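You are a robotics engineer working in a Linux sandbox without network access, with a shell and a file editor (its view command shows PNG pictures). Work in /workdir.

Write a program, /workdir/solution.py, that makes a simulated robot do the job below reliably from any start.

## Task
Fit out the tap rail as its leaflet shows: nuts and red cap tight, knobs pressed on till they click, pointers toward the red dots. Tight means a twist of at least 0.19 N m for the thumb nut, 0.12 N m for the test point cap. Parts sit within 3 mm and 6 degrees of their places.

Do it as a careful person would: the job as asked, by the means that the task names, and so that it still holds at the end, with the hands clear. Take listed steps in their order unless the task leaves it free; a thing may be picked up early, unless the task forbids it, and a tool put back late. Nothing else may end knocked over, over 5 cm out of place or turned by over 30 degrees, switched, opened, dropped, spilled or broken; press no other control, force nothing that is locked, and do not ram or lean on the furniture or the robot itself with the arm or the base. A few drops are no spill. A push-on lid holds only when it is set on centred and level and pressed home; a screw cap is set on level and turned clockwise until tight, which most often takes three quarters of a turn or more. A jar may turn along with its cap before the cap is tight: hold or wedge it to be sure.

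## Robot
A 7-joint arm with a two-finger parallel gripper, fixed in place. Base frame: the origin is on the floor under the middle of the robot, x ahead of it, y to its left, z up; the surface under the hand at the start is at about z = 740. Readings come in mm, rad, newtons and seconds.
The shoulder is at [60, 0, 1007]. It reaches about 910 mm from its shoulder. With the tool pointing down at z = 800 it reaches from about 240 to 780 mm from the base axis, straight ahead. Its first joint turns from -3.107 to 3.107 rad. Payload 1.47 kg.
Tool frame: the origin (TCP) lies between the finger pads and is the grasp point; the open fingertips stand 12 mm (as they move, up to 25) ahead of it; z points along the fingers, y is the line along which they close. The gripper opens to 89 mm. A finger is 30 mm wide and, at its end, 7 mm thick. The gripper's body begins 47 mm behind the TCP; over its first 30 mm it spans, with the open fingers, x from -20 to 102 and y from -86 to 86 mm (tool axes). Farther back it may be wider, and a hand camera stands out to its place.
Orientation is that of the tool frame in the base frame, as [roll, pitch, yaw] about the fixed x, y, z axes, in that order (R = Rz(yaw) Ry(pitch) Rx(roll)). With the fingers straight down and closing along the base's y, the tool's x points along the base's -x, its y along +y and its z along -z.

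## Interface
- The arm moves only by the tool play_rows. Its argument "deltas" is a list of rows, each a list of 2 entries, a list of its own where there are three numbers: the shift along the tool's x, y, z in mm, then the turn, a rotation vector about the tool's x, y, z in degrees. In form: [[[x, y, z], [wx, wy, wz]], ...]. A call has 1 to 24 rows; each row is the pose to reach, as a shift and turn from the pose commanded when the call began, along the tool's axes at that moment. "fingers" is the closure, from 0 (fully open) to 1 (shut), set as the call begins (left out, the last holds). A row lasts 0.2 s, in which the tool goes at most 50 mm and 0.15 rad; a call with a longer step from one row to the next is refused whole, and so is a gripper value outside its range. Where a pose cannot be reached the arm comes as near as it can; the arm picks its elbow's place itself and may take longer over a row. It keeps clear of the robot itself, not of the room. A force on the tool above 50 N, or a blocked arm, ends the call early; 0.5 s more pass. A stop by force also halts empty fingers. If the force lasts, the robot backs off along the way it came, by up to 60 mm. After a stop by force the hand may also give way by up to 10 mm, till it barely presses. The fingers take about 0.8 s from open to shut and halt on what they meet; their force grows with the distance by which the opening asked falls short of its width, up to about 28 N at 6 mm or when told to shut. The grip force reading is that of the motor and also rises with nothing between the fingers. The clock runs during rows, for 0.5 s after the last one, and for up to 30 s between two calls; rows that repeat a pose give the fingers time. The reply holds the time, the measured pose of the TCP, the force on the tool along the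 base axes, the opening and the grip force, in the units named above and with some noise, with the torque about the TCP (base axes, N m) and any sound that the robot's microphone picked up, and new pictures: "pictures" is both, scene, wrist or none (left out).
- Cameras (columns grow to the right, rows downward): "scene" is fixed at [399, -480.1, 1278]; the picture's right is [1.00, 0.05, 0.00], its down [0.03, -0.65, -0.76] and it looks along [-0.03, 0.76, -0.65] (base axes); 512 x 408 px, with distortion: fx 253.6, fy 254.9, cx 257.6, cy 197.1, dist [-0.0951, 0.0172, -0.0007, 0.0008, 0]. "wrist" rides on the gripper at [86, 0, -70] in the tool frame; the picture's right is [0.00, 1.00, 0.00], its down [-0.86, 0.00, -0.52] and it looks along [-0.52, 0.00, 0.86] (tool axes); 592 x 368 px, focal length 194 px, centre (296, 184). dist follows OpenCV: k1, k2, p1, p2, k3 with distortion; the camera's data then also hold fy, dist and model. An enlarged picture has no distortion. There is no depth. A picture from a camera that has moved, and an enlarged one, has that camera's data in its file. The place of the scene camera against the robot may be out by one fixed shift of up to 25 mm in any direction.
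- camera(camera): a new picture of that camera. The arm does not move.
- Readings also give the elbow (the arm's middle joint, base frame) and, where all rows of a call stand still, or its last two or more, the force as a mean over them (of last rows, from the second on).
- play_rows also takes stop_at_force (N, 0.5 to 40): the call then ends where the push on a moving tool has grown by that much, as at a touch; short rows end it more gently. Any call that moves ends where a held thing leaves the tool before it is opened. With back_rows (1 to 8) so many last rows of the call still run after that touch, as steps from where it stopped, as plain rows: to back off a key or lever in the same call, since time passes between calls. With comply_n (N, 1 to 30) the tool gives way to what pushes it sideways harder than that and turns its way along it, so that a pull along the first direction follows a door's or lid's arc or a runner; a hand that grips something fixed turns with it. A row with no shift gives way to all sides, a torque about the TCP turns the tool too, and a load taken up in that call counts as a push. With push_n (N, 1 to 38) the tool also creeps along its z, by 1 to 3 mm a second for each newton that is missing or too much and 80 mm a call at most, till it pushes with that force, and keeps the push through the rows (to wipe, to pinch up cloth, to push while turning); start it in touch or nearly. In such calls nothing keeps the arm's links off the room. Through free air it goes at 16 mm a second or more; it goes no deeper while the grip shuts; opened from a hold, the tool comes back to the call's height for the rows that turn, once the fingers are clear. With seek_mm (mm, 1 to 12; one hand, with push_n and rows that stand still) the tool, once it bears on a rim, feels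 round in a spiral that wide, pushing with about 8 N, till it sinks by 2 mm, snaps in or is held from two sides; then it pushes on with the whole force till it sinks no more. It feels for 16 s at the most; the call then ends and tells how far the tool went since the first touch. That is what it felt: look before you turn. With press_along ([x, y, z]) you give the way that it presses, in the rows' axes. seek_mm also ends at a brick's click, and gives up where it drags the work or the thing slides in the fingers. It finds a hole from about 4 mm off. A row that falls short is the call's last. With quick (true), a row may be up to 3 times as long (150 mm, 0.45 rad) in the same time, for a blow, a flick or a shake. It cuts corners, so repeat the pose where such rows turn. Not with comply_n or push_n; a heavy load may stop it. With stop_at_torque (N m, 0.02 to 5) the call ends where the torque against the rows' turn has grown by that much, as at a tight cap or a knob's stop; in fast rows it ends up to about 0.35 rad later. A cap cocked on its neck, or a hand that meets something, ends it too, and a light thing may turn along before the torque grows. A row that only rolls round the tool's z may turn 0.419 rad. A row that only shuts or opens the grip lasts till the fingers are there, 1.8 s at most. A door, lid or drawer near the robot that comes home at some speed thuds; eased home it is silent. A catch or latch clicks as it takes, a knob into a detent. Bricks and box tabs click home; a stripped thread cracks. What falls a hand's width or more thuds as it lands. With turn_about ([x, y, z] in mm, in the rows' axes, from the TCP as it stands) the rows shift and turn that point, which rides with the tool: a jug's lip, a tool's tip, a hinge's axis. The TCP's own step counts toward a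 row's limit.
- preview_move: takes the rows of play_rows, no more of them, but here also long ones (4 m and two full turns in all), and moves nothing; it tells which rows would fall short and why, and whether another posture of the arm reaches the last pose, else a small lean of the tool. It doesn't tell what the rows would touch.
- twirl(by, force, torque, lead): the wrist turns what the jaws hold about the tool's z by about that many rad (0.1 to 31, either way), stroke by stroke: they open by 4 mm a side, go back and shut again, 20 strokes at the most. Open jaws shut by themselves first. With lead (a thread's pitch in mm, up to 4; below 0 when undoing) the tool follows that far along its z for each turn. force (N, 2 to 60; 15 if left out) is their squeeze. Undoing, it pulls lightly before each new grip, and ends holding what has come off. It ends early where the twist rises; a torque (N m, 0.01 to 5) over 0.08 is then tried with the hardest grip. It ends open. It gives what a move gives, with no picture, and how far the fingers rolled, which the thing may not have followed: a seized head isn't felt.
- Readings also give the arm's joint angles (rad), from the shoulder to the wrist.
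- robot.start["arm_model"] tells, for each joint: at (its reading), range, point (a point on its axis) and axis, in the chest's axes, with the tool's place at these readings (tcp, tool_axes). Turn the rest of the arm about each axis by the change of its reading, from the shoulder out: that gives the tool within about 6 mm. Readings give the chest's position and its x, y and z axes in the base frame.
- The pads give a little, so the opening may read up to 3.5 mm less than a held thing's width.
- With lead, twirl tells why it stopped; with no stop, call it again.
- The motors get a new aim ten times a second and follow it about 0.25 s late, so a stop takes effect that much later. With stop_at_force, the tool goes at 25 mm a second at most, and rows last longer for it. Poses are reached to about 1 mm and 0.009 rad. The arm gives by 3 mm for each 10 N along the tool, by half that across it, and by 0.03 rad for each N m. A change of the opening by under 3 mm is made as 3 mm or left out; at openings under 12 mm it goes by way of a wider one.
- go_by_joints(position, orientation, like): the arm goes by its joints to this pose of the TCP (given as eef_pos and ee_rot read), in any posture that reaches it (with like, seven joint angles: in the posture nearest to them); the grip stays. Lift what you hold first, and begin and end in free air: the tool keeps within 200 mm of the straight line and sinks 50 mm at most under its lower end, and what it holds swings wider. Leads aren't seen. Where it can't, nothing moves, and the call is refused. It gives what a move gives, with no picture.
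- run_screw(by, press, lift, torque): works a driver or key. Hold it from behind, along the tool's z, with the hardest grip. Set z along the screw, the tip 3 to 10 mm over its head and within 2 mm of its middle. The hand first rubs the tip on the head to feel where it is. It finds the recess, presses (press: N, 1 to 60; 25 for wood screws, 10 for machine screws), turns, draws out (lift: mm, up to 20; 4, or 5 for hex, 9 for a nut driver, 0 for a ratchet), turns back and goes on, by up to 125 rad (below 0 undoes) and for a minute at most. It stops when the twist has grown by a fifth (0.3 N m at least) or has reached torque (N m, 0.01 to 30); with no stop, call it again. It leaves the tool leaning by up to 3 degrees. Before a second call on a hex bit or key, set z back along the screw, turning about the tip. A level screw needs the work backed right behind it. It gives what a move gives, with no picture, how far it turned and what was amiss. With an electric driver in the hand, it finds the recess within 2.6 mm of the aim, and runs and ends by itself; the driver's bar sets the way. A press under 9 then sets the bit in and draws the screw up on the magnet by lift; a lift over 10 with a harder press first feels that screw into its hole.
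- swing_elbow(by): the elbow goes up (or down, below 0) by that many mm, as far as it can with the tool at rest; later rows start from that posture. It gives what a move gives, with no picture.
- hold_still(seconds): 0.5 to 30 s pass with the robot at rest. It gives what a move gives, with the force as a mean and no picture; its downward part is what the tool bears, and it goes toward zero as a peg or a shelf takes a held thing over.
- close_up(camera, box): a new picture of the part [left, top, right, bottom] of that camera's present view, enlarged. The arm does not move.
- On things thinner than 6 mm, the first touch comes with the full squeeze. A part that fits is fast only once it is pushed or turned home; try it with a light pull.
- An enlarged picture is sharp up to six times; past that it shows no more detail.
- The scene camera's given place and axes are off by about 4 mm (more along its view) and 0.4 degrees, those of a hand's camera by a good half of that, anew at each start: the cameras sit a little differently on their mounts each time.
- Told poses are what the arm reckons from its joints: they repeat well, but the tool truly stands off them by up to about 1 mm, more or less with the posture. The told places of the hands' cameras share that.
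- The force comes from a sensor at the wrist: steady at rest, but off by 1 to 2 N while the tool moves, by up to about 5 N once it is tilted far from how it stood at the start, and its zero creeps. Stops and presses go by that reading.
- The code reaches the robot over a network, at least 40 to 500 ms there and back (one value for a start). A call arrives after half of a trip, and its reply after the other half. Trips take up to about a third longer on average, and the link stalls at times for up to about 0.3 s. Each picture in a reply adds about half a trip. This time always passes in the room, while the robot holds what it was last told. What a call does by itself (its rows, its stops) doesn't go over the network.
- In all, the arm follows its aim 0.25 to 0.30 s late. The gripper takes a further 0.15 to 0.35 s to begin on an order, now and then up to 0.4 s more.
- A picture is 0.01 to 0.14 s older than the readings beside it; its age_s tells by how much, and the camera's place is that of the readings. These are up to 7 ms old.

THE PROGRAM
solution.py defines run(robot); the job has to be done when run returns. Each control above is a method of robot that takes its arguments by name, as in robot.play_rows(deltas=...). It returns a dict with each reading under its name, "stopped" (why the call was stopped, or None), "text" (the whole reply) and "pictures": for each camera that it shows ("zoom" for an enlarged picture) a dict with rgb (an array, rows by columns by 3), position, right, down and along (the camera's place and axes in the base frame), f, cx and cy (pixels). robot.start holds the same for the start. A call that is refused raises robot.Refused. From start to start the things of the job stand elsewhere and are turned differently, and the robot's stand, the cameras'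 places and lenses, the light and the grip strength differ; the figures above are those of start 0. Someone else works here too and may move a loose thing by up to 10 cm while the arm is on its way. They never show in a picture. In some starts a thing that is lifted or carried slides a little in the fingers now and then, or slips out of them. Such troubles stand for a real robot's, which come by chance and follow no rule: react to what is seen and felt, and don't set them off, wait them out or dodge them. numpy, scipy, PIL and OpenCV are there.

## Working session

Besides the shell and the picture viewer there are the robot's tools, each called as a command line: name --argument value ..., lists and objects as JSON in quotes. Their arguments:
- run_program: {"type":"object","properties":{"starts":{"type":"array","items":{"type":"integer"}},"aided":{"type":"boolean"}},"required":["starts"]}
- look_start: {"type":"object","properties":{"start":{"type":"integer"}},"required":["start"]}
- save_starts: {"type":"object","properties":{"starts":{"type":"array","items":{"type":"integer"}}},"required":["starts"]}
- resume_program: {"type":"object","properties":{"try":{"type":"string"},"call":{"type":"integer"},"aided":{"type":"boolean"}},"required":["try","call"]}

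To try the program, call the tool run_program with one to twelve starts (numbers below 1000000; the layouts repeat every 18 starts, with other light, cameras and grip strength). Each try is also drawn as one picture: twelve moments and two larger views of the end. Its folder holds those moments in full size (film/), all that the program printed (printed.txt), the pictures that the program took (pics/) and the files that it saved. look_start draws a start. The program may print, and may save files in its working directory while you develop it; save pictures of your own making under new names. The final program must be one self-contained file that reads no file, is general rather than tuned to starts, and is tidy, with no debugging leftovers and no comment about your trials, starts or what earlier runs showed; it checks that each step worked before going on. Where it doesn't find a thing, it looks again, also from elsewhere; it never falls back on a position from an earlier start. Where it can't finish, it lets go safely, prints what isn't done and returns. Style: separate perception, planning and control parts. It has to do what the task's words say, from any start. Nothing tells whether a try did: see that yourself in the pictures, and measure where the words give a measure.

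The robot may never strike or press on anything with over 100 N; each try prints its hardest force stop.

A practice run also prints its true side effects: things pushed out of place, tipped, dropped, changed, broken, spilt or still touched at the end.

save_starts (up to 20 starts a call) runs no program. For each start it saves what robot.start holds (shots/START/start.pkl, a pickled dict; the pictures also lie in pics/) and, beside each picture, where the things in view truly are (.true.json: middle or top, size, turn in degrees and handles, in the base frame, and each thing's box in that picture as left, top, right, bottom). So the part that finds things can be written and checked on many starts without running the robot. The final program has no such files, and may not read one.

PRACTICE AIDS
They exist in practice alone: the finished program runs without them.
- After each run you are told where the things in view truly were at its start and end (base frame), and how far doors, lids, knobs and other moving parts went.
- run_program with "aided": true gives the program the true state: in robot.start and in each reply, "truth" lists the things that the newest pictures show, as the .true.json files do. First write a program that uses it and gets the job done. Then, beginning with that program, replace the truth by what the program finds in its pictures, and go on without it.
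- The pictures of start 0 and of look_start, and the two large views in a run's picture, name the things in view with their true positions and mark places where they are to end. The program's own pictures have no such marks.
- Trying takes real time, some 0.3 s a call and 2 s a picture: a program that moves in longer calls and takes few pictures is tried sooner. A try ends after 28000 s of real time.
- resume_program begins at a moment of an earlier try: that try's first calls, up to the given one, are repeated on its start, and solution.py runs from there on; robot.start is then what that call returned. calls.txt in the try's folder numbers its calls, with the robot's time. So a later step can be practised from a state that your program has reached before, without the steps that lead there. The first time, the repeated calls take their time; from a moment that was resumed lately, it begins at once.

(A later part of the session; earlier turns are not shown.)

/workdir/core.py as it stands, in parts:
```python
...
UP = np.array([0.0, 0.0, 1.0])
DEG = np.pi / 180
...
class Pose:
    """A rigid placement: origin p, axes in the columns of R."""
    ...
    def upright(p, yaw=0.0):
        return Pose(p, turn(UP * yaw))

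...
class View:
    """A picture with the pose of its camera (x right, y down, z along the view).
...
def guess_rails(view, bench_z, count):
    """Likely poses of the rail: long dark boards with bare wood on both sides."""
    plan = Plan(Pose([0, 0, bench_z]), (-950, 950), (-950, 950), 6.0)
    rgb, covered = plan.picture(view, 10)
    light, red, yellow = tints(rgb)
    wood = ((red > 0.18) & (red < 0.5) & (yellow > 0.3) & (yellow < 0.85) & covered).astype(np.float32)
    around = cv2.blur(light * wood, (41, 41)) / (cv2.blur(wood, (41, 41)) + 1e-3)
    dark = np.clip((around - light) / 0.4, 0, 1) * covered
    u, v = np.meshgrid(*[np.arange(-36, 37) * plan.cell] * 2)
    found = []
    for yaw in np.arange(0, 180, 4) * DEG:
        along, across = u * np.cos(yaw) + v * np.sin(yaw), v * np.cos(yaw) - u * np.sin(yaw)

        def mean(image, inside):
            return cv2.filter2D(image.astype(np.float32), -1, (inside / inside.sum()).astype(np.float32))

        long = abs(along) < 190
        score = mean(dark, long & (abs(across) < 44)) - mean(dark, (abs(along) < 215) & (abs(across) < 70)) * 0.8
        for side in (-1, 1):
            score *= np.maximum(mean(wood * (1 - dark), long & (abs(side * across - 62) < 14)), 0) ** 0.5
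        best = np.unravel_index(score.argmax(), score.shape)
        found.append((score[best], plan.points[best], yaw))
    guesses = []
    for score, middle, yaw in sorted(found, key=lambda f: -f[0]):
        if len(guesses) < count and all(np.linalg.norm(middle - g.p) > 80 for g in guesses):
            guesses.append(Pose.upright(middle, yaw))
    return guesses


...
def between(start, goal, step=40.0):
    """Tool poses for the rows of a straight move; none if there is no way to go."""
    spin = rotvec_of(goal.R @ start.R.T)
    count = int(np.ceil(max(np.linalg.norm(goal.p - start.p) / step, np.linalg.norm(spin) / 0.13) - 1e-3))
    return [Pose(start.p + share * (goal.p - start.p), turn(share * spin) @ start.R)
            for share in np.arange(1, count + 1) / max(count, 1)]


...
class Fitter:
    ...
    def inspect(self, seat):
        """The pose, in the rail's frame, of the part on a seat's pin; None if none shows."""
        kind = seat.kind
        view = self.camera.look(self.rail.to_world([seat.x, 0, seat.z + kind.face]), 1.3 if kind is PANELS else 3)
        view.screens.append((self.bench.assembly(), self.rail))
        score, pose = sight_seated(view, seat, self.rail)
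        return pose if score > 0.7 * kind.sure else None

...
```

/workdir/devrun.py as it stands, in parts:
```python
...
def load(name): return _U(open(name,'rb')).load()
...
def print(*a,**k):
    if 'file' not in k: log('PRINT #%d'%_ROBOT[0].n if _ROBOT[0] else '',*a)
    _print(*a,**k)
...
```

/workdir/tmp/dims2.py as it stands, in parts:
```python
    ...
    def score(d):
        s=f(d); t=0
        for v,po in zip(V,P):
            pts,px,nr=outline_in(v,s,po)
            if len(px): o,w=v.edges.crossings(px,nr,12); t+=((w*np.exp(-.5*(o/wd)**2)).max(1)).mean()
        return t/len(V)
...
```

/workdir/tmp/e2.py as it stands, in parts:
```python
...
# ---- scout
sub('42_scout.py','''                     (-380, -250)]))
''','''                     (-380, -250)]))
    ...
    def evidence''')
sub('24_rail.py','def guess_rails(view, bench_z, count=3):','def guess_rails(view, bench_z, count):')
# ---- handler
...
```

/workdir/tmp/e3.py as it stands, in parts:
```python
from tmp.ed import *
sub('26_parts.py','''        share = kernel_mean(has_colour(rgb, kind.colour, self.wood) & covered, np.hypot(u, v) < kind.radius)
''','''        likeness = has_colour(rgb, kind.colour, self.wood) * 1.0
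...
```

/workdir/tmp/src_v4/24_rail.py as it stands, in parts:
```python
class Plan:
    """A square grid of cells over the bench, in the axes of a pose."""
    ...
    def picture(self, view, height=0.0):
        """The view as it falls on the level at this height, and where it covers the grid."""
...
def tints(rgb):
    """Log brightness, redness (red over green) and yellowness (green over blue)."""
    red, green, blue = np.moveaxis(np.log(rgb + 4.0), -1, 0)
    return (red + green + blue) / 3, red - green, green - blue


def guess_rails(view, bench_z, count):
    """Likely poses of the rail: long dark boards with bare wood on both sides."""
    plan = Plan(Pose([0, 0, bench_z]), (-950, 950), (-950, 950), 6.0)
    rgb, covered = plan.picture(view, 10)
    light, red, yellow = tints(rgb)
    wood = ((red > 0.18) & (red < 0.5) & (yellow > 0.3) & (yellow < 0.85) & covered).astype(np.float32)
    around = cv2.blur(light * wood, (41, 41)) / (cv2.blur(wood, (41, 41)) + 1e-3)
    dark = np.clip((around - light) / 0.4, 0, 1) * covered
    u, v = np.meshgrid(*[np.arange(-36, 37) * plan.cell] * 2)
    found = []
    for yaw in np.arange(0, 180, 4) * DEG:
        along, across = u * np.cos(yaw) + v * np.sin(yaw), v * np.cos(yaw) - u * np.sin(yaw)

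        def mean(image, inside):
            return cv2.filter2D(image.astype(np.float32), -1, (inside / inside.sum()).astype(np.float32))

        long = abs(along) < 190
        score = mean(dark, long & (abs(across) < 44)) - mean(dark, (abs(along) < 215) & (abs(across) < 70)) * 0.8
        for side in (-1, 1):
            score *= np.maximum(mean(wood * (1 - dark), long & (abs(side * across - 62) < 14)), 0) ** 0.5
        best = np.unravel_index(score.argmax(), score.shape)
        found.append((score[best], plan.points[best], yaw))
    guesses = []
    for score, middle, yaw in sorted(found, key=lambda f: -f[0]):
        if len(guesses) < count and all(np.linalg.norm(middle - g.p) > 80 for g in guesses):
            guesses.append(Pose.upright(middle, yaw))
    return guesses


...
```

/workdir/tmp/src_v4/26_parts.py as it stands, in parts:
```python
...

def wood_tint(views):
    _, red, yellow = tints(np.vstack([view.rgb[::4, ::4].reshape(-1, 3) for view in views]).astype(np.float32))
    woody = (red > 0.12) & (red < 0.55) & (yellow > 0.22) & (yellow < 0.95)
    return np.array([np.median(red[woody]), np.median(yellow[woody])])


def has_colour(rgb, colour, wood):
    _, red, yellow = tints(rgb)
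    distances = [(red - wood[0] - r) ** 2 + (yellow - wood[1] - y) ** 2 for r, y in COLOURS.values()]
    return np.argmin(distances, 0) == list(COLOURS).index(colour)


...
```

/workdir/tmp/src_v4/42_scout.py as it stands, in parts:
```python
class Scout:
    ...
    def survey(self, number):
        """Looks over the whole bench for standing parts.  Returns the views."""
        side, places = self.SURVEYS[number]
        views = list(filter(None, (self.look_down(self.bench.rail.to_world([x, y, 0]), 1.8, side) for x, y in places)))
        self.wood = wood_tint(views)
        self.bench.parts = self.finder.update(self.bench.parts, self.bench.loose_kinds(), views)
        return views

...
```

View /workdir/tmp/a.png

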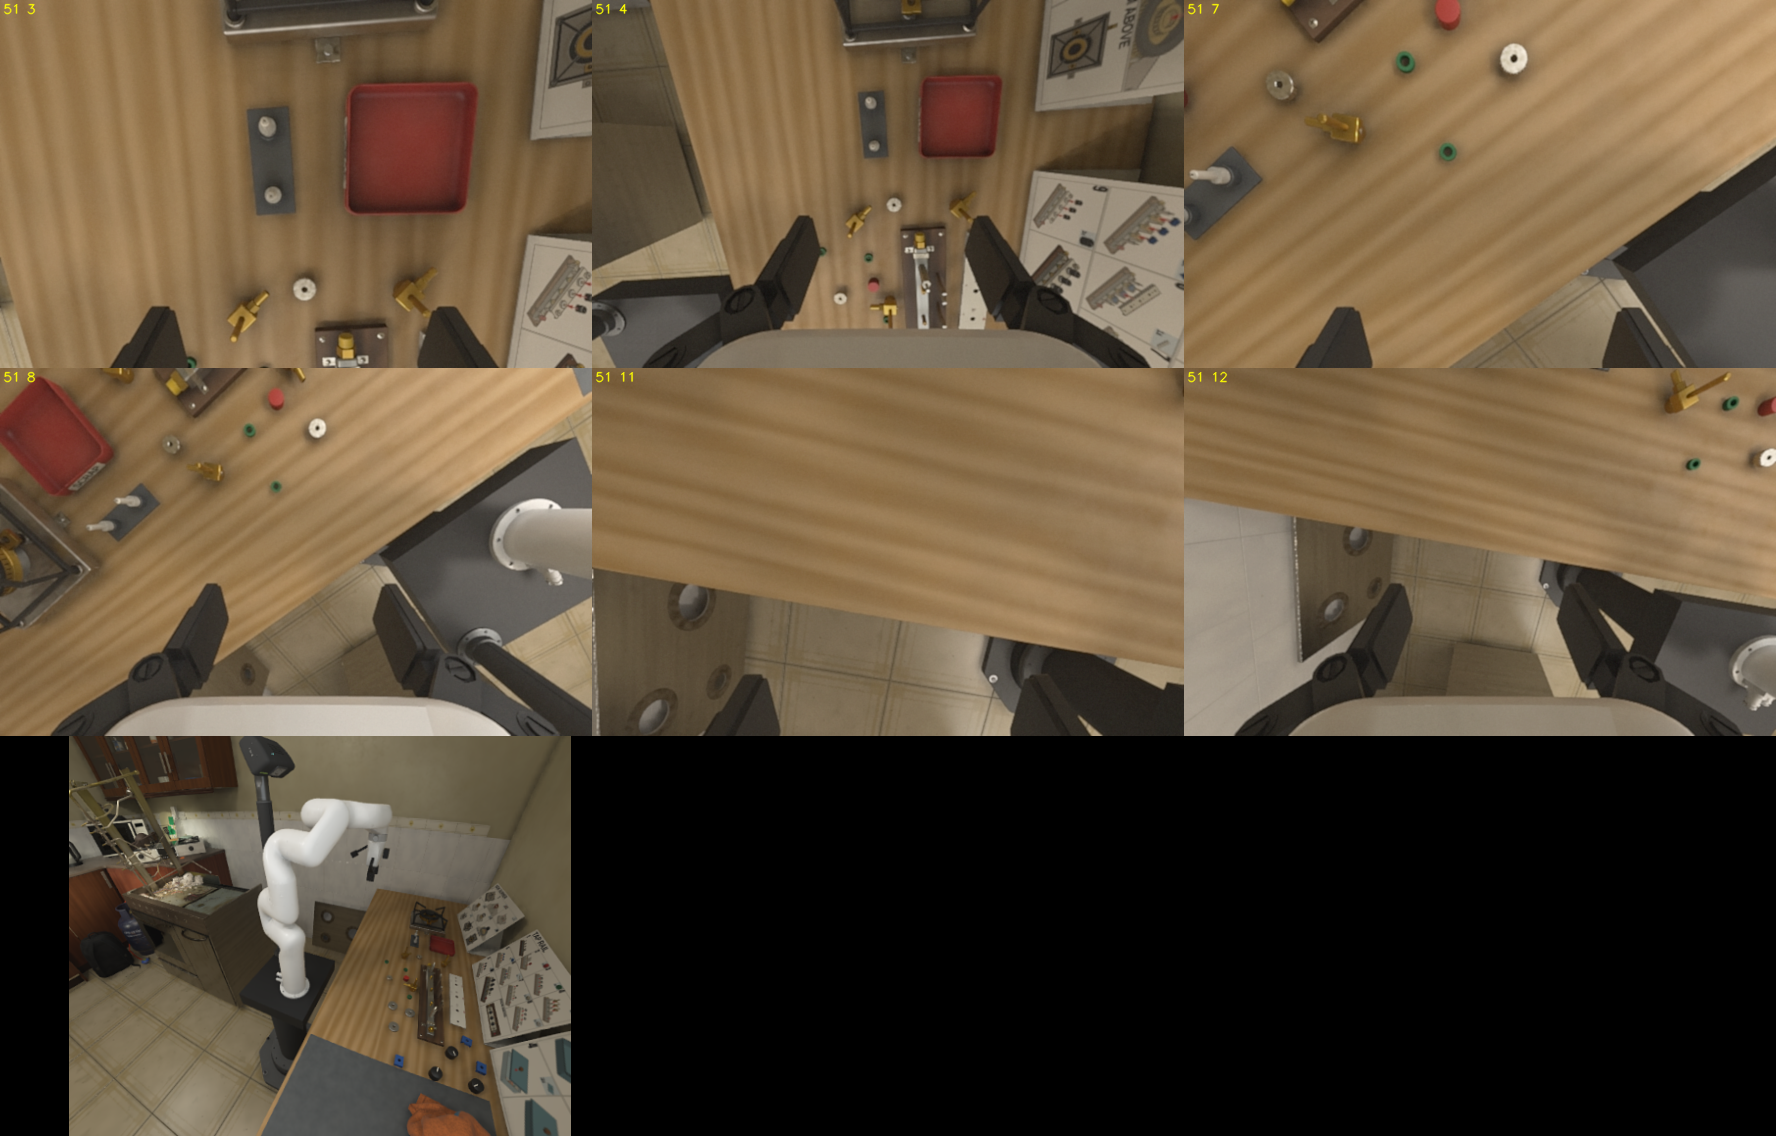

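save_starts --starts '[36,37,38,39,40,41,42,43,44,45,46,47,48,49,50,51,52,53,54,55]'

```text
shots/36: start.pkl, pics/000_scene.true.json, pics/000_wrist.true.json
shots/37: start.pkl, pics/000_scene.true.json, pics/000_wrist.true.json
shots/38: start.pkl, pics/000_scene.true.json, pics/000_wrist.true.json
shots/39: start.pkl, pics/000_scene.true.json, pics/000_wrist.true.json
shots/40: start.pkl, pics/000_scene.true.json, pics/000_wrist.true.json
shots/41: start.pkl, pics/000_scene.true.json, pics/000_wrist.true.json
shots/42: start.pkl, pics/000_scene.true.json, pics/000_wrist.true.json
shots/43: start.pkl, pics/000_scene.true.json, pics/000_wrist.true.json
shots/44: start.pkl, pics/000_scene.true.json, pics/000_wrist.true.json
shots/45: start.pkl, pics/000_scene.true.json, pics/000_wrist.true.json
shots/46: start.pkl, pics/000_scene.true.json, pics/000_wrist.true.json
shots/47: start.pkl, pics/000_scene.true.json, pics/000_wrist.true.json
shots/48: start.pkl, pics/000_scene.true.json, pics/000_wrist.true.json
shots/49: start.pkl, pics/000_scene.true.json, pics/000_wrist.true.json
shots/50: start.pkl, pics/000_scene.true.json, pics/000_wrist.true.json
shots/51: start.pkl, pics/000_scene.true.json, pics/000_wrist.true.json
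shots/52: start.pkl, pics/000_scene.true.json, pics/000_wrist.true.json
shots/53: start.pkl, pics/000_scene.true.json, pics/000_wrist.true.json
shots/54: start.pkl, pics/000_scene.true.json, pics/000_wrist.true.json
shots/55: start.pkl, pics/000_scene.true.json, pics/000_wrist.true.json
```

```bash
cd /workdir; cat > tmp/rg.py <<'E'
from tmp.pv import *
import pickle,glob
def truth(s):
    for k in (s%18,):
        pass
R={}
for s in map(int,sys.argv[1:]) if len(sys.argv)>1 else sorted(int(p.split('/')[1]) for p in glob.glob('shots/*')):
    st=pickle.load(open('shots/%d/start.pkl'%s,'rb')); v=View(st['pictures']['scene'])
    g=guess_rails(v,740.,5); R[s]=g
    print(s,s%18,np.array(st['eef_pos']).round(),v.camera.p.round(),' | '.join('%.0f %.0f %.0f'%(*p.p[:2],p.yaw/DEG) for p in g[:4]))
E
./py tmp/rg.py | sort -k2,2n -k1,1n
```

```text
0 0 [ 436.  309. 1038.] [ 399. -480. 1278.] 604 22 88 | 640 -194 116 | 628 838 52 | 586 766 4
18 0 [ 380.   93. 1068.] [ 399.  630. 1438.] 604 22 92 | 550 382 160 | 556 256 108 | 652 328 152
36 0 [ 468.  256. 1085.] [ 236. -639. 1437.] 598 -2 88 | 640 -194 116 | 550 658 12 | 604 736 136
54 0 [ 416.  -86. 1105.] [ 232.  485. 1437.] 604 16 92 | 556 262 108 | 652 262 68 | 658 496 80
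1 1 [ 339.  408. 1018.] [  64. -485. 1280.] 598 40 92 | 646 -164 116 | 670 796 108 | 592 766 20
19 1 [ 335.  342. 1119.] [ 403. -483. 1436.] 586 46 92 | 550 292 108 | 568 808 136 | 592 142 76
37 1 [ 413. -208. 1088.] [  68.  485. 1285.] 598 82 92 | 598 418 176 | 700 490 100 | 646 316 64
55 1 [ 396.  204. 1049.] [ 224. -479. 1440.] 598 64 88 | 622 544 124 | 628 -128 116 | 640 370 64
2 2 [ -39. -450. 1124.] [ 388. -504. 1432.] 142 -560 0 | 394 -596 164 | 496 -506 100 | 388 -512 20
20 2 [ 277. -344. 1050.] [  56. -497. 1430.] 154 -566 0 | 418 -584 172 | 520 -494 84 | 844 -500 60
38 2 [-134. -466. 1061.] [ 214. -501. 1430.] 160 -566 0 | 400 -578 172 | 514 -506 100 | 46 -584 16
3 3 [ 227.  381. 1083.] [ 226. -478. 1282.] 610 100 92 | 154 436 84 | 610 4 108 | 628 -80 112
21 3 [ 266.  254. 1023.] [ 397.  487. 1272.] 592 124 92 | 610 328 64 | 598 4 104 | 520 472 176
39 3 [ 444.   77. 1022.] [ 235.  639. 1436.] 598 118 92 | 520 622 84 | 604 652 0 | 622 730 44
4 4 [  27. -464. 1081.] [ 391. -648. 1431.] 106 -548 0 | 364 -572 172 | 442 -500 100 | 544 -458 168
22 4 [ 441. -246. 1025.] [ 395. -640. 1432.] 112 -548 0 | 370 -566 172 | 10 -548 168 | 454 -536 96
40 4 [ 389. -153. 1108.] [  53. -637. 1433.] 100 -554 0 | 346 -572 172 | 4 -560 168 | 718 -506 44
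5 5 [ 472. -229. 1027.] [  59. -641. 1432.] 148 -542 0 | 394 -500 20 | 262 -536 16 | 526 -506 80
23 5 [ 210. -360. 1059.] [ 386. -645. 1273.] 160 -548 0 | 244 -542 8 | 346 -530 16 | 358 -440 64
41 5 [-124. -446. 1125.] [ 213. -641. 1432.] 166 -554 0 | 250 -548 12 | 388 -512 20 | 520 -476 84
6 6 [ 415.  336. 1054.] [ 230. -483. 1437.] 652 -44 88 | 634 814 116 | 574 910 80 | 664 316 40
24 6 [ 411. -202. 1050.] [  57.  482. 1438.] 652 -80 92 | 640 94 96 | 586 358 172 | 670 394 136
42 6 [ 386. -255. 1070.] [  67.  485. 1441.] 652 -56 88 | 616 376 172 | 712 496 80 | 652 52 96
7 7 [ 452.  204. 1046.] [ 236. -636. 1440.] 598 4 88 | 640 904 84 | 610 826 68 | 556 700 4
25 7 [ 367.  388. 1089.] [ 224. -481. 1437.] 586 10 88 | 136 466 80 | 574 814 128 | 454 256 72
43 7 [ 436. -308. 1043.] [ 411.  483. 1278.] 604 16 92 | 694 364 100 | 652 268 68 | 562 250 108
8 8 [ 451.   44. 1063.] [  63. -632. 1282.] 592 40 92 | 604 226 80 | 598 -62 104 | 646 352 64
26 8 [ 368.  135. 1102.] [ 397.  488. 1432.] -398 -26 32 | 604 76 92 | -332 22 40 | 100 -506 116
44 8 [ 279.  394. 1116.] [  58. -477. 1286.] 592 70 92 | 604 256 76 | 652 376 64 | 586 826 16
9 9 [ 415. -169. 1071.] [  68.  634. 1284.] 616 52 92 | 616 142 84 | 586 418 168 | 568 298 108
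27 9 [ 394. -244. 1054.] [  58.  629. 1281.] 688 -560 88 | 634 310 60 | 622 448 136 | 544 418 164
45 9 [ 360.  104. 1127.] [ 401. -479. 1279.] 586 46 92 | 598 202 80 | 634 334 72 | 604 850 52
10 10 [ 305.  401. 1124.] [ 227. -482. 1437.] 610 100 88 | 598 4 80 | 664 400 68 | 610 202 76
28 10 [ 375.  -56. 1125.] [ 401. -626. 1285.] 610 82 88 | 628 292 76 | 664 406 68 | 562 352 112
46 10 [ 253.  324. 1098.] [  66. -639. 1438.] 610 64 88 | 664 364 68 | 568 304 108 | 556 -86 16
11 11 [ 471.  248. 1040.] [ 226. -484. 1436.] 622 160 88 | 616 76 104 | 682 466 68 | 586 304 116
29 11 [ 386.  -67. 1119.] [ 405.  482. 1277.] 592 166 92 | 610 334 80 | 82 -818 176 | 640 100 124
47 11 [ 461.  264. 1123.] [ 234. -632. 1442.] 610 136 88 | 616 46 100 | 670 430 68 | 568 856 8
12 12 [ 317. -425. 1107.] [  55. -640. 1431.] -2 -554 0 | 646 -266 28 | 262 -596 164 | 184 -578 168
30 12 [ -63. -376. 1094.] [ 382. -503. 1276.] 16 -554 0 | -92 -548 172 | 166 -572 168 | 184 -476 72
48 12 [ 227. -301. 1040.] [ 214. -495. 1430.] -2 -548 0 | 226 -566 172 | 364 -482 80 | 292 -332 120
13 13 [ 174.  342. 1082.] [ 223.  631. 1277.] 604 166 92 | 616 358 84 | 568 472 164 | 670 460 116
31 13 [ 383.  260. 1089.] [ 237. -486. 1441.] 592 94 88 | 640 364 72 | 562 190 104 | 586 904 120
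49 13 [ 403.  -58. 1055.] [ 394.  489. 1432.] 592 106 88 | 610 340 80 | 538 472 168 | 658 418 156
14 14 [ 423.  103. 1126.] [ 408.  483. 1437.] 646 52 92 | 694 262 68 | 424 -242 100 | 616 238 112
32 14 [ 401. -231. 1057.] [ 413.  483. 1280.] 652 76 96 | 706 274 68 | 814 322 164 | 742 376 88
50 14 [ 398.  236. 1077.] [  66.  488. 1278.] 646 34 88 | 700 256 64 | 634 622 0 | 664 184 72
15 15 [ 378. -118. 1094.] [ 410. -632. 1439.] 598 148 92 | 376 286 104 | 652 424 72 | 598 484 36
33 15 [ 393.  362. 1095.] [  66. -482. 1444.] 598 142 92 | 592 34 104 | 652 418 68 | 598 478 36
51 15 [ 251.  426. 1115.] [ 392. -480. 1440.] 670 556 100 | 652 640 84 | 640 466 76 | 550 514 176
16 16 [  65. -519. 1087.] [ 393. -637. 1433.] 166 -554 0 | 370 -578 168 | 484 -488 80 | 262 -434 108
34 16 [ 427. -198. 1100.] [ 220. -636. 1432.] 100 -548 0 | -224 466 112 | 358 -590 164 | -248 544 100
52 16 [ 446. -209. 1018.] [ 220. -640. 1431.] 106 -542 0 | 364 -578 164 | 466 -506 80 | 742 -476 44
17 17 [ 392.   -1. 1075.] [ 406.  482. 1436.] 652 106 92 | 682 328 68 | 628 262 104 | 814 400 164
35 17 [ 308.  332. 1075.] [ 399.  640. 1431.] 646 124 88 | 670 382 80 | 598 484 168 | 736 496 104
53 17 [ 374.   36. 1090.] [ 224.  628. 1281.] 634 112 92 | 646 346 84 | 610 10 124 | 586 178 52
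```

View /workdir/runs/042_start51/pics/000_scene.png

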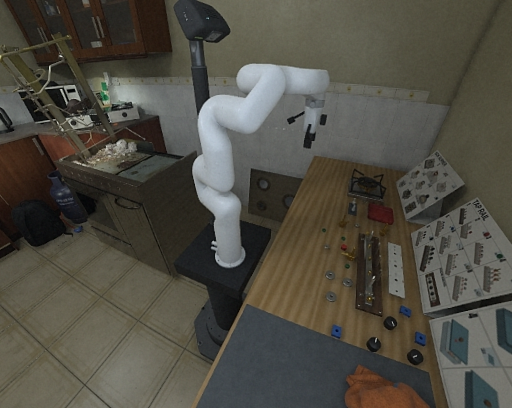

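```bash
cd /workdir; cat > tmp/e.py <<'E'
from tmp.ed import *
f='24_rail.py'
between(f,'def guess_rails(','    around = cv2.blur(light','''def wood_tint(rgb):
    """The redness and yellowness of the bench's wood, from colours of which many are the bench's."""
    _, red, yellow = tints(np.reshape(rgb, (-1, 3)).astype(np.float32))
    woody = (red > 0.1) & (red < 0.55) & (yellow > 0.22) & (yellow < 0.95)
    return np.array([np.median(red[woody]), np.median(yellow[woody])]) if woody.any() else np.array([0.3, 0.55])


def guess_rails(view, bench, count):
    """Likely poses of the rail: long dark boards with bare wood on both sides.  bench is a point on the bench."""
    plan = Plan(Pose(bench * UP), (-950, 950), (-950, 950), 6.0)
    rgb, covered = plan.picture(view, 10)
    light, red, yellow = tints(rgb)
    tint = wood_tint(rgb[covered & (np.linalg.norm(plan.points - bench, axis=-1) < 200)])
    wood = ((abs(red - tint[0]) < 0.12) & (abs(yellow - tint[1]) < 0.2) & covered).astype(np.float32)
''')
between('26_parts.py','def wood_tint(','def has_colour(','')
f='42_scout.py'
sub(f,"self.wood = wood_tint(views)","self.wood = wood_tint([view.rgb[::4, ::4] for view in views])")
E
./py tmp/e.py; ./mkexp
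cat > tmp/rg.py <<'E'
from tmp.pv import *
import pickle,glob,inspect
src=inspect.getsource(guess_rails).replace("guesses.append(Pose.upright(middle, yaw))","guesses.append(Pose.upright(middle, yaw)); guesses[-1].s=score; guesses[-1].t=tint")
exec(src)
for s in map(int,sys.argv[1:]) if len(sys.argv)>1 else sorted(int(p.split('/')[1]) for p in glob.glob('shots/*')):
    st=pickle.load(open('shots/%d/start.pkl'%s,'rb')); v=View(st['pictures']['scene'])
    g=guess_rails(v,np.r_[st['eef_pos'][:2],740.],5)
    print(s,s%18,g[0].t,' | '.join('%.0f %.0f %.0f: %.2f'%(*p.p[:2],p.yaw/DEG,p.s) for p in g[:3]))
E
./py tmp/rg.py | sort -k2,2n -k1,1n
```

```text
0 0 [0.27 0.4 ] 604 16 88: 0.30 | 556 766 8: 0.14 | 166 250 76: 0.13
18 0 [0.19 0.34] -398 -140 44: 0.42 | -320 -68 40: 0.37 | 604 16 92: 0.27
36 0 [0.27 0.43] 598 -2 88: 0.30 | 550 658 12: 0.13 | 658 268 68: 0.13
54 0 [0.22 0.3 ] 598 16 92: 0.26 | 562 238 108: 0.14 | 652 262 68: 0.13
1 1 [0.22 0.46] 604 40 88: 0.26 | 598 772 16: 0.14 | 646 -164 116: 0.14
19 1 [0.22 0.42] 586 46 92: 0.31 | 148 250 80: 0.15 | 544 298 108: 0.13
37 1 [0.22 0.39] 598 82 92: 0.20 | 586 -2 100: 0.15 | 604 412 176: 0.14
55 1 [0.3  0.48] 598 64 88: 0.31 | 148 508 76: 0.14 | 622 550 128: 0.14
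2 2 [0.23 0.39] -950 142 88: 0.30 | 142 -560 0: 0.24 | 394 -596 164: 0.16
20 2 [0.26 0.4 ] 154 -566 0: 0.27 | 418 -584 172: 0.16 | 520 -494 84: 0.13
38 2 [0.25 0.37] 160 -566 0: 0.23 | 406 -596 164: 0.15 | -86 -110 92: 0.14
3 3 [0.3  0.47] 154 442 88: 0.25 | 592 100 100: 0.22 | 610 4 108: 0.15
21 3 [0.26 0.39] -344 10 32: 0.40 | 592 124 92: 0.25 | 88 -224 80: 0.19
39 3 [0.22 0.32] 598 118 92: 0.22 | 604 694 32: 0.14 | 610 -938 80: 0.14
4 4 [0.23 0.39] 106 -548 0: 0.22 | 130 -50 96: 0.16 | -80 -110 92: 0.16
22 4 [0.22 0.39] 112 -548 0: 0.24 | 16 -548 172: 0.15 | 454 -536 96: 0.13
40 4 [0.16 0.33] -158 454 100: 0.38 | 568 472 64: 0.31 | 100 -560 0: 0.27
5 5 [0.26 0.48] 148 -542 0: 0.26 | -128 406 92: 0.14 | 394 -500 20: 0.13
23 5 [0.25 0.39] 160 -548 0: 0.24 | 244 -542 8: 0.18 | 136 -92 92: 0.15
41 5 [0.19 0.37] -200 436 108: 0.33 | 166 -548 0: 0.26 | -218 520 100: 0.23
6 6 [0.27 0.55] 652 -44 88: 0.25 | 634 814 116: 0.17 | 574 910 80: 0.15
24 6 [0.18 0.39] -242 -152 68: 0.30 | 652 -74 92: 0.21 | -296 -236 52: 0.18
42 6 [0.28 0.38] 652 -56 88: 0.20 | 634 370 172: 0.13 | 736 478 100: 0.13
7 7 [0.26 0.49] 598 4 88: 0.26 | 634 844 84: 0.23 | 646 934 96: 0.21
25 7 [0.3  0.51] 586 10 88: 0.28 | 130 460 80: 0.17 | 454 256 72: 0.13
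43 7 [0.25 0.34] 604 16 92: 0.21 | 694 364 100: 0.14 | 658 274 68: 0.14
8 8 [0.26 0.47] 592 40 92: 0.24 | 604 238 76: 0.17 | 646 358 64: 0.15
26 8 [0.33 0.41] -416 -38 32: 0.44 | 604 76 88: 0.26 | -338 16 24: 0.25
44 8 [0.25 0.48] 592 70 92: 0.23 | 604 256 76: 0.15 | 652 370 64: 0.13
9 9 [0.27 0.37] 616 52 92: 0.19 | 586 412 172: 0.15 | 610 136 80: 0.15
27 9 [0.15 0.29] -248 -278 72: 0.37 | 592 58 92: 0.21 | -218 -200 84: 0.20
45 9 [0.26 0.39] 586 46 92: 0.30 | 598 202 80: 0.16 | 610 856 52: 0.15
10 10 [0.26 0.45] 604 64 88: 0.26 | 664 394 68: 0.15 | 154 526 76: 0.14
28 10 [0.29 0.47] 610 82 88: 0.27 | 172 244 76: 0.13 | 664 406 68: 0.13
46 10 [0.22 0.38] 610 58 88: 0.26 | 664 364 68: 0.16 | 598 760 12: 0.13
11 11 [0.29 0.45] 622 160 88: 0.28 | 166 562 80: 0.17 | 682 460 68: 0.13
29 11 [0.24 0.41] 592 166 92: 0.26 | 628 358 72: 0.14 | 496 -950 0: 0.12
47 11 [0.27 0.45] 610 136 88: 0.27 | 184 484 84: 0.21 | 670 424 68: 0.14
12 12 [0.28 0.45] -2 -554 0: 0.26 | 646 -266 28: 0.18 | 460 412 72: 0.16
30 12 [0.24 0.36] 16 -554 0: 0.26 | -86 -554 168: 0.15 | 178 -578 164: 0.13
48 12 [0.31 0.46] -2 -548 0: 0.26 | 226 -566 172: 0.16 | 364 -482 80: 0.13
13 13 [0.19 0.29] -302 -152 56: 0.43 | 604 112 92: 0.27 | -254 -86 72: 0.17
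31 13 [0.26 0.45] 592 94 88: 0.33 | 640 364 72: 0.14 | 586 904 120: 0.13
49 13 [0.23 0.32] -362 -14 36: 0.42 | 592 106 88: 0.29 | 622 328 76: 0.17
14 14 [0.2  0.35] 646 52 92: 0.27 | 166 -662 100: 0.18 | 160 -758 80: 0.17
32 14 [0.19 0.28] 652 52 92: 0.27 | 700 268 68: 0.16 | 820 316 160: 0.13
50 14 [0.24 0.4 ] 646 34 92: 0.21 | 700 256 64: 0.15 | 640 -62 100: 0.15
15 15 [0.21 0.41] 598 148 92: 0.25 | 376 292 100: 0.17 | 658 430 68: 0.14
33 15 [0.27 0.45] 598 142 92: 0.22 | 652 418 68: 0.14 | 592 34 104: 0.14
51 15 [0.17 0.38] 598 154 88: 0.24 | 178 544 96: 0.18 | 184 454 80: 0.15
16 16 [0.25 0.36] -950 454 88: 0.34 | 160 -554 0: 0.27 | 160 442 108: 0.18
34 16 [0.32 0.49] 100 -548 0: 0.29 | -230 478 112: 0.28 | 358 -590 164: 0.17
52 16 [0.29 0.43] 106 -542 0: 0.29 | 550 400 68: 0.16 | 364 -584 160: 0.16
17 17 [0.22 0.34] 652 100 92: 0.27 | 172 -752 108: 0.21 | 682 328 68: 0.13
35 17 [0.22 0.37] -344 -86 44: 0.42 | 652 124 88: 0.26 | 676 382 80: 0.15
53 17 [0.23 0.34] -338 -182 56: 0.44 | -278 -92 64: 0.30 | 640 112 92: 0.24
```

```bash
cd /workdir; cat > tmp/rg.py <<'E'
from tmp.pv import *
import pickle,glob,inspect
base=inspect.getsource(guess_rails).replace("guesses.append(Pose.upright(middle, yaw))","guesses.append(Pose.upright(middle, yaw)); guesses[-1].s=score; guesses[-1].t=tint")
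base=base.replace("(-950, 950), (-950, 950), 6.0","(bench[0]-700,bench[0]+700),(bench[1]-700,bench[1]+700), 6.0").replace("np.arange(0, 180, 4)","np.arange(0,180,4)")
TR={0:(604,16),1:(598,60),2:(154,-560),3:(600,110),4:(106,-548),5:(160,-548),6:(652,-50),7:(598,10),8:(595,60),9:(595,55),10:(605,80),11:(605,160),12:(5,-552),13:(598,106),14:(648,50),15:(598,148),16:(106,-548),17:(646,112)}
S=sorted(int(p.split('/')[1]) for p in glob.glob('shots/*'))
D={s:pickle.load(open('shots/%d/start.pkl'%s,'rb')) for s in S}
for a,b in eval(sys.argv[1]):
    exec(base.replace("< 0.12","< %f"%a).replace("< 0.2)","< %f)"%b))
    out=[]
    for s in S:
        st=D[s]; v=View(st['pictures']['scene']); h=np.r_[st['eef_pos'][:2],740.]
        g=[p for p in guess_rails(v,h,12) if 350<np.hypot(*(p.p[:2]-[60,0]))<720 and np.linalg.norm(p.p-h)<600]
        ok=[np.linalg.norm(p.p[:2]-TR[s%18])<70 for p in g]
        t=max([p.s for p,o in zip(g,ok) if o],default=0); f=max([p for p,o in zip(g,ok) if not o],key=lambda p:p.s)
        out.append((round(float(t/f.s),2),s,f.p[:2].round().tolist()))
    print(a,b,sorted(out)[:7],np.median([o[0] for o in out]))
E
./py tmp/rg.py "[(0.12,0.2),(0.08,0.14),(0.06,0.1)]"
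```

```text
Traceback (most recent call last):
  File "/workdir/tmp/rg.py", line 15, in <module>
    t=max([p.s for p,o in zip(g,ok) if o],default=0); f=max([p for p,o in zip(g,ok) if not o],key=lambda p:p.s)
                                                        ~~~^^^^^^^^^^^^^^^^^^^^^^^^^^^^^^^^^^^^^^^^^^^^^^^^^^^^
ValueError: max() iterable argument is empty
```

```bash
cd /workdir; cat > tmp/e.py <<'E'
from tmp.ed import *
f='24_rail.py'
sub(f,'''    """Likely poses of the rail: long dark boards with bare wood on both sides.  bench is a point on the bench."""
    plan = Plan(Pose(bench * UP), (-950, 950), (-950, 950), 6.0)
''','''    """Likely poses of the rail: long dark boards with bare wood on both sides, in reach and near a point of the bench."""
    plan = Plan(Pose(bench), (-800, 800), (-800, 800), 6.0)
    away = np.linalg.norm(plan.points - bench, axis=-1)
    possible = (away < 620) & (abs(np.linalg.norm(plan.points[..., :2], axis=-1) - 590) < 180)
''')
sub(f,"rgb[covered & (np.linalg.norm(plan.points - bench, axis=-1) < 200)]","rgb[covered & (away < 200)]")
sub(f,"best = np.unravel_index(score.argmax(), score.shape)","best = np.unravel_index((score * possible).argmax(), score.shape)")
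E
./py tmp/e.py; ./mkexp; sed -i 's/for p in guess_rails(v,h,12) if .*$/for p in guess_rails(v,h,6)]/; s/key=lambda p:p.s)/key=lambda p:p.s,default=None)/; s/^    out.append/    f and out.append/; s/^        out.append/        f and out.append/' tmp/rg.py; ./py tmp/rg.py "[(0.12,0.2),(0.08,0.14),(0.06,0.1)]"
```

```text
0.12 0.2 [(0.86, 40, [555.0, 439.0]), (0.87, 3, [153.0, 439.0]), (1.25, 9, [587.0, 417.0]), (1.26, 47, [183.0, 484.0]), (1.32, 51, [177.0, 544.0]), (1.37, 26, [618.0, 343.0]), (1.39, 50, [702.0, 252.0])] 1.68
0.08 0.14 [(1.0, 40, [525.0, 379.0]), (1.33, 23, [244.0, -542.0]), (1.34, 15, [370.0, 294.0]), (1.36, 12, [651.0, -265.0]), (1.38, 9, [617.0, 135.0]), (1.38, 50, [702.0, 252.0]), (1.42, 26, [618.0, 343.0])] 1.755
0.06 0.1 [(0.0, 9, [617.0, -15.0]), (0.0, 40, [525.0, 379.0]), (1.22, 12, [651.0, -265.0]), (1.25, 15, [376.0, 288.0]), (1.32, 50, [702.0, 252.0]), (1.33, 37, [591.0, -18.0]), (1.36, 23, [244.0, -542.0])] 1.81
```

```bash
cd /workdir; grep -h -B9 -A6 "not in its place" runs/042_start{44,56}/log.txt | cut -c1-170; for f in runs/042_start*/log.txt runs/037_start*/log.txt; do awk -v f=${f:14:2} '/^SEAT/{s=$3} s=="knob"&&/sight_held/{sub(/\|.*/,""); h=$NF; p=""} s=="knob"&&/press 24/{p="P"} s=="knob"&&/HEARD/{p=p"!"} s=="knob"&&/insert/{z=$NF; sub(/\]/,"",z); getline; printf "%s held %s %s z %s -> %s\n", f,h,p,z,$NF}' $f; done | paste - - - 
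```

```text
   sight_held 0.57 [-0.21 -0.22  0.13] 0.0 | free 0.68 [-3.25 -0.22  3.19] [-0.03 -1.64  0.  ]
   sight_pin [-0.03 -0.41  0.2 ]
   feel met at [ 0.1  -0.52  3.23] [ 0.73  0.4  -0.47] [0.02 0.03 0.  ]
   insert [ 0.5   0.08 15.33]
   feel met at [-0.45  0.04 19.25] [ 0.08 -0.06  0.39] [ 0.06  0.03 -0.01]
   press 26 over floor 10.05 left [-0.02  0.74  1.09]
    STOP #194 play_rows stopped in row 7: the held thing left the tool; the commanded pose is now the measured one
   press 43 over floor 7.25 left [ 0.08 -0.26  0.89]
   sight_seated 0.79 [0.01 0.06 7.32] 0.0
PRINT #198 seal at x = 0 on the rail: it is not in its place
   sight_seated 0.78 [-0.04 -0.01  7.33] 0.0
   feel met at [ 0.35 -0.16 11.15] [-0.23  0.1   0.71] [ 0.01  0.06 -0.01]
   press 26 over floor 2.05 left [-0.03  0.7   1.11]
   sight_seated 0.74 [ 0.21  0.27 -0.49] 0.0
SEAT 3 seal at x = 70 on the rail call 218 t 431.4 real 731 j [ 0.26  0.4  -0.15  1.94  0.08  0.82 -0.8 ]
   next_move seal direct tilt 0 -> 0 grip 18+14 lean 0 -> 0 clear 60.0 30.89
--
   sight_held 0.52 [ 0.11 -0.36  0.08] -0.0 | free 0.62 [-2.96 -0.22  3.23] [-0.89 -1.94 -0.  ]
   sight_pin [-0.32  0.5  -1.01]
   feel met at [0.12 0.24 3.87] [-0.03 -0.36  0.23] [-0.04 -0.02  0.01]
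   insert [-0.09 -0.47 15.97]
   feel met at [ 0.46 -0.13 19.58] [-0.17  0.33  0.45] [-0.05 -0.03  0.  ]
   press 26 over floor 10.28 left [ 0.03 -0.47  0.25]
    STOP #180 play_rows stopped in row 8: the held thing left the tool; the commanded pose is now the measured one
   press 43 over floor 7.88 left [-0.07 -0.17  0.35]
   sight_seated 0.74 [0.09 0.21 7.57] 0.0
PRINT #184 seal at x = 0 on the rail: it is not in its place
   sight_seated 0.75 [0.15 0.24 7.24] 0.0
   feel met at [-0.14 -0.23 11.38] [ 0.33 -0.28  0.58] [-0.01  0.01  0.  ]
   press 26 over floor 2.08 left [ 0.23 -0.18  0.68]
   sight_seated 0.69 [-0.11 -0.07 -0.88] -0.0
SEAT 3 seal at x = 70 on the rail call 207 t 382.0 real 693 j [-1.27  0.44 -0.13  1.87  0.07  0.84 -0.74]
   next_move seal RELOCATE to [ 420.04 -477.31  741.38] tilt 0 -> 0 grip 18+14 lean 14 -> 14 clear 20.99 7.39
43 held -3.69  z 1.58 -> 0.3	43 held -0.14 P z 1.18 -> 3.5	43 held -0.13 P z 1.75 -> 0.15
44 held -0.06  z 0.58 -> 0.01	44 held -0.29 P z 1.74 -> -0.11	44 held -0.07 P z 1.18 -> 2.32
48 held -0.08  z 0.85 -> 0.51	48 held 0.12 P z 1.53 -> 0.38	48 held 0.16 P z 1.34 -> 0.39
49 held -0.23 P! z -0.66 -> -0.03	49 held 0.18  z  -> 0.21	49 held -0.24 P z 1.88 -> -0.97
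50 held 0.45  z 0.96 -> -0.21	50 held -0.1  z 1.41 -> -0.22	50 held 0.08  z 0.89 -> -0.02
52 held -7.13 P z 1.32 -> -1.53	52 held -0.08 P z 1.31 -> -0.13	52 held -0.03 P z 1.31 -> -0.33
53 held 6.12 P z 1.12 -> 0.86	53 held -0.21 P z 1.38 -> -4.52	53 held -0.0  z 1.31 -> -0.49
53 held 0.45 P z 1.24 -> 4.72	53 held -0.0  z 1.18 -> 0.03	56 held 0.01  z 0.88 -> 0.42
56 held -2.53 P z 0.86 -> -0.79	56 held 0.29  z 1.21 -> 0.25	59 held -0.61  z 1.69 -> 0.5
59 held -0.31 P z 1.33 -> -6.44	59 held -0.09 P z 1.59 -> -1.88	59 held 0.15 P z 1.05 -> 5.33
59 held 0.03  z 0.92 -> -0.1	27 held 5.98 P z  -> 3.78	27 held -0.38  z 0.86 -> -0.66
27 held 0.16 P z 1.21 -> -0.12	30 held -0.33 P z 2.28 -> 4.64	30 held -0.41 P z 0.51 -> 3.19
30 held -0.22 P z 0.39 -> 2.68	30 held -0.12  z 1.14 -> 0.1	31 held -0.41 P z 1.72 -> -7.86
31 held 0.32  z 1.19 -> -1.07	31 held -0.1  z 1.35 -> 0.27	31 held -0.51  z 1.42 -> -0.09
33 held 0.04  z 2.01 -> -0.57	33 held -0.1 P z 1.19 -> 0.16	33 held -0.19 P z 1.39 -> -1.19
34 held 0.08  z 0.97 -> 0.18	34 held 0.16  z 1.36 -> -0.22	34 held -0.08 P z 1.58 -> 0.24
36 held 9.57 P z 1.59 -> -0.14	36 held -0.67 P z 1.65 -> -0.45	36 held -0.77  z  -> -0.15
37 held 0.1 P z  -> 1.98	37 held -0.3 P z  -> -5.25	37 held -0.14 P z 1.59 -> -3.32
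37 held 0.32  z 0.91 -> 0.62	41 held 0.01  z 1.47 -> 0.37	41 held -0.5  z 1.12 -> -0.39
41 held 0.25 P z 1.14 -> 5.93	41 held -0.04 P z 1.44 -> 3.06	43 held 0.01  z 1.06 -> -0.0
47 held -0.05 P z 1.13 -> -0.42	47 held -0.55  z 1.44 -> -0.8	47 held 0.36 P z 1.06 -> 0.21
```

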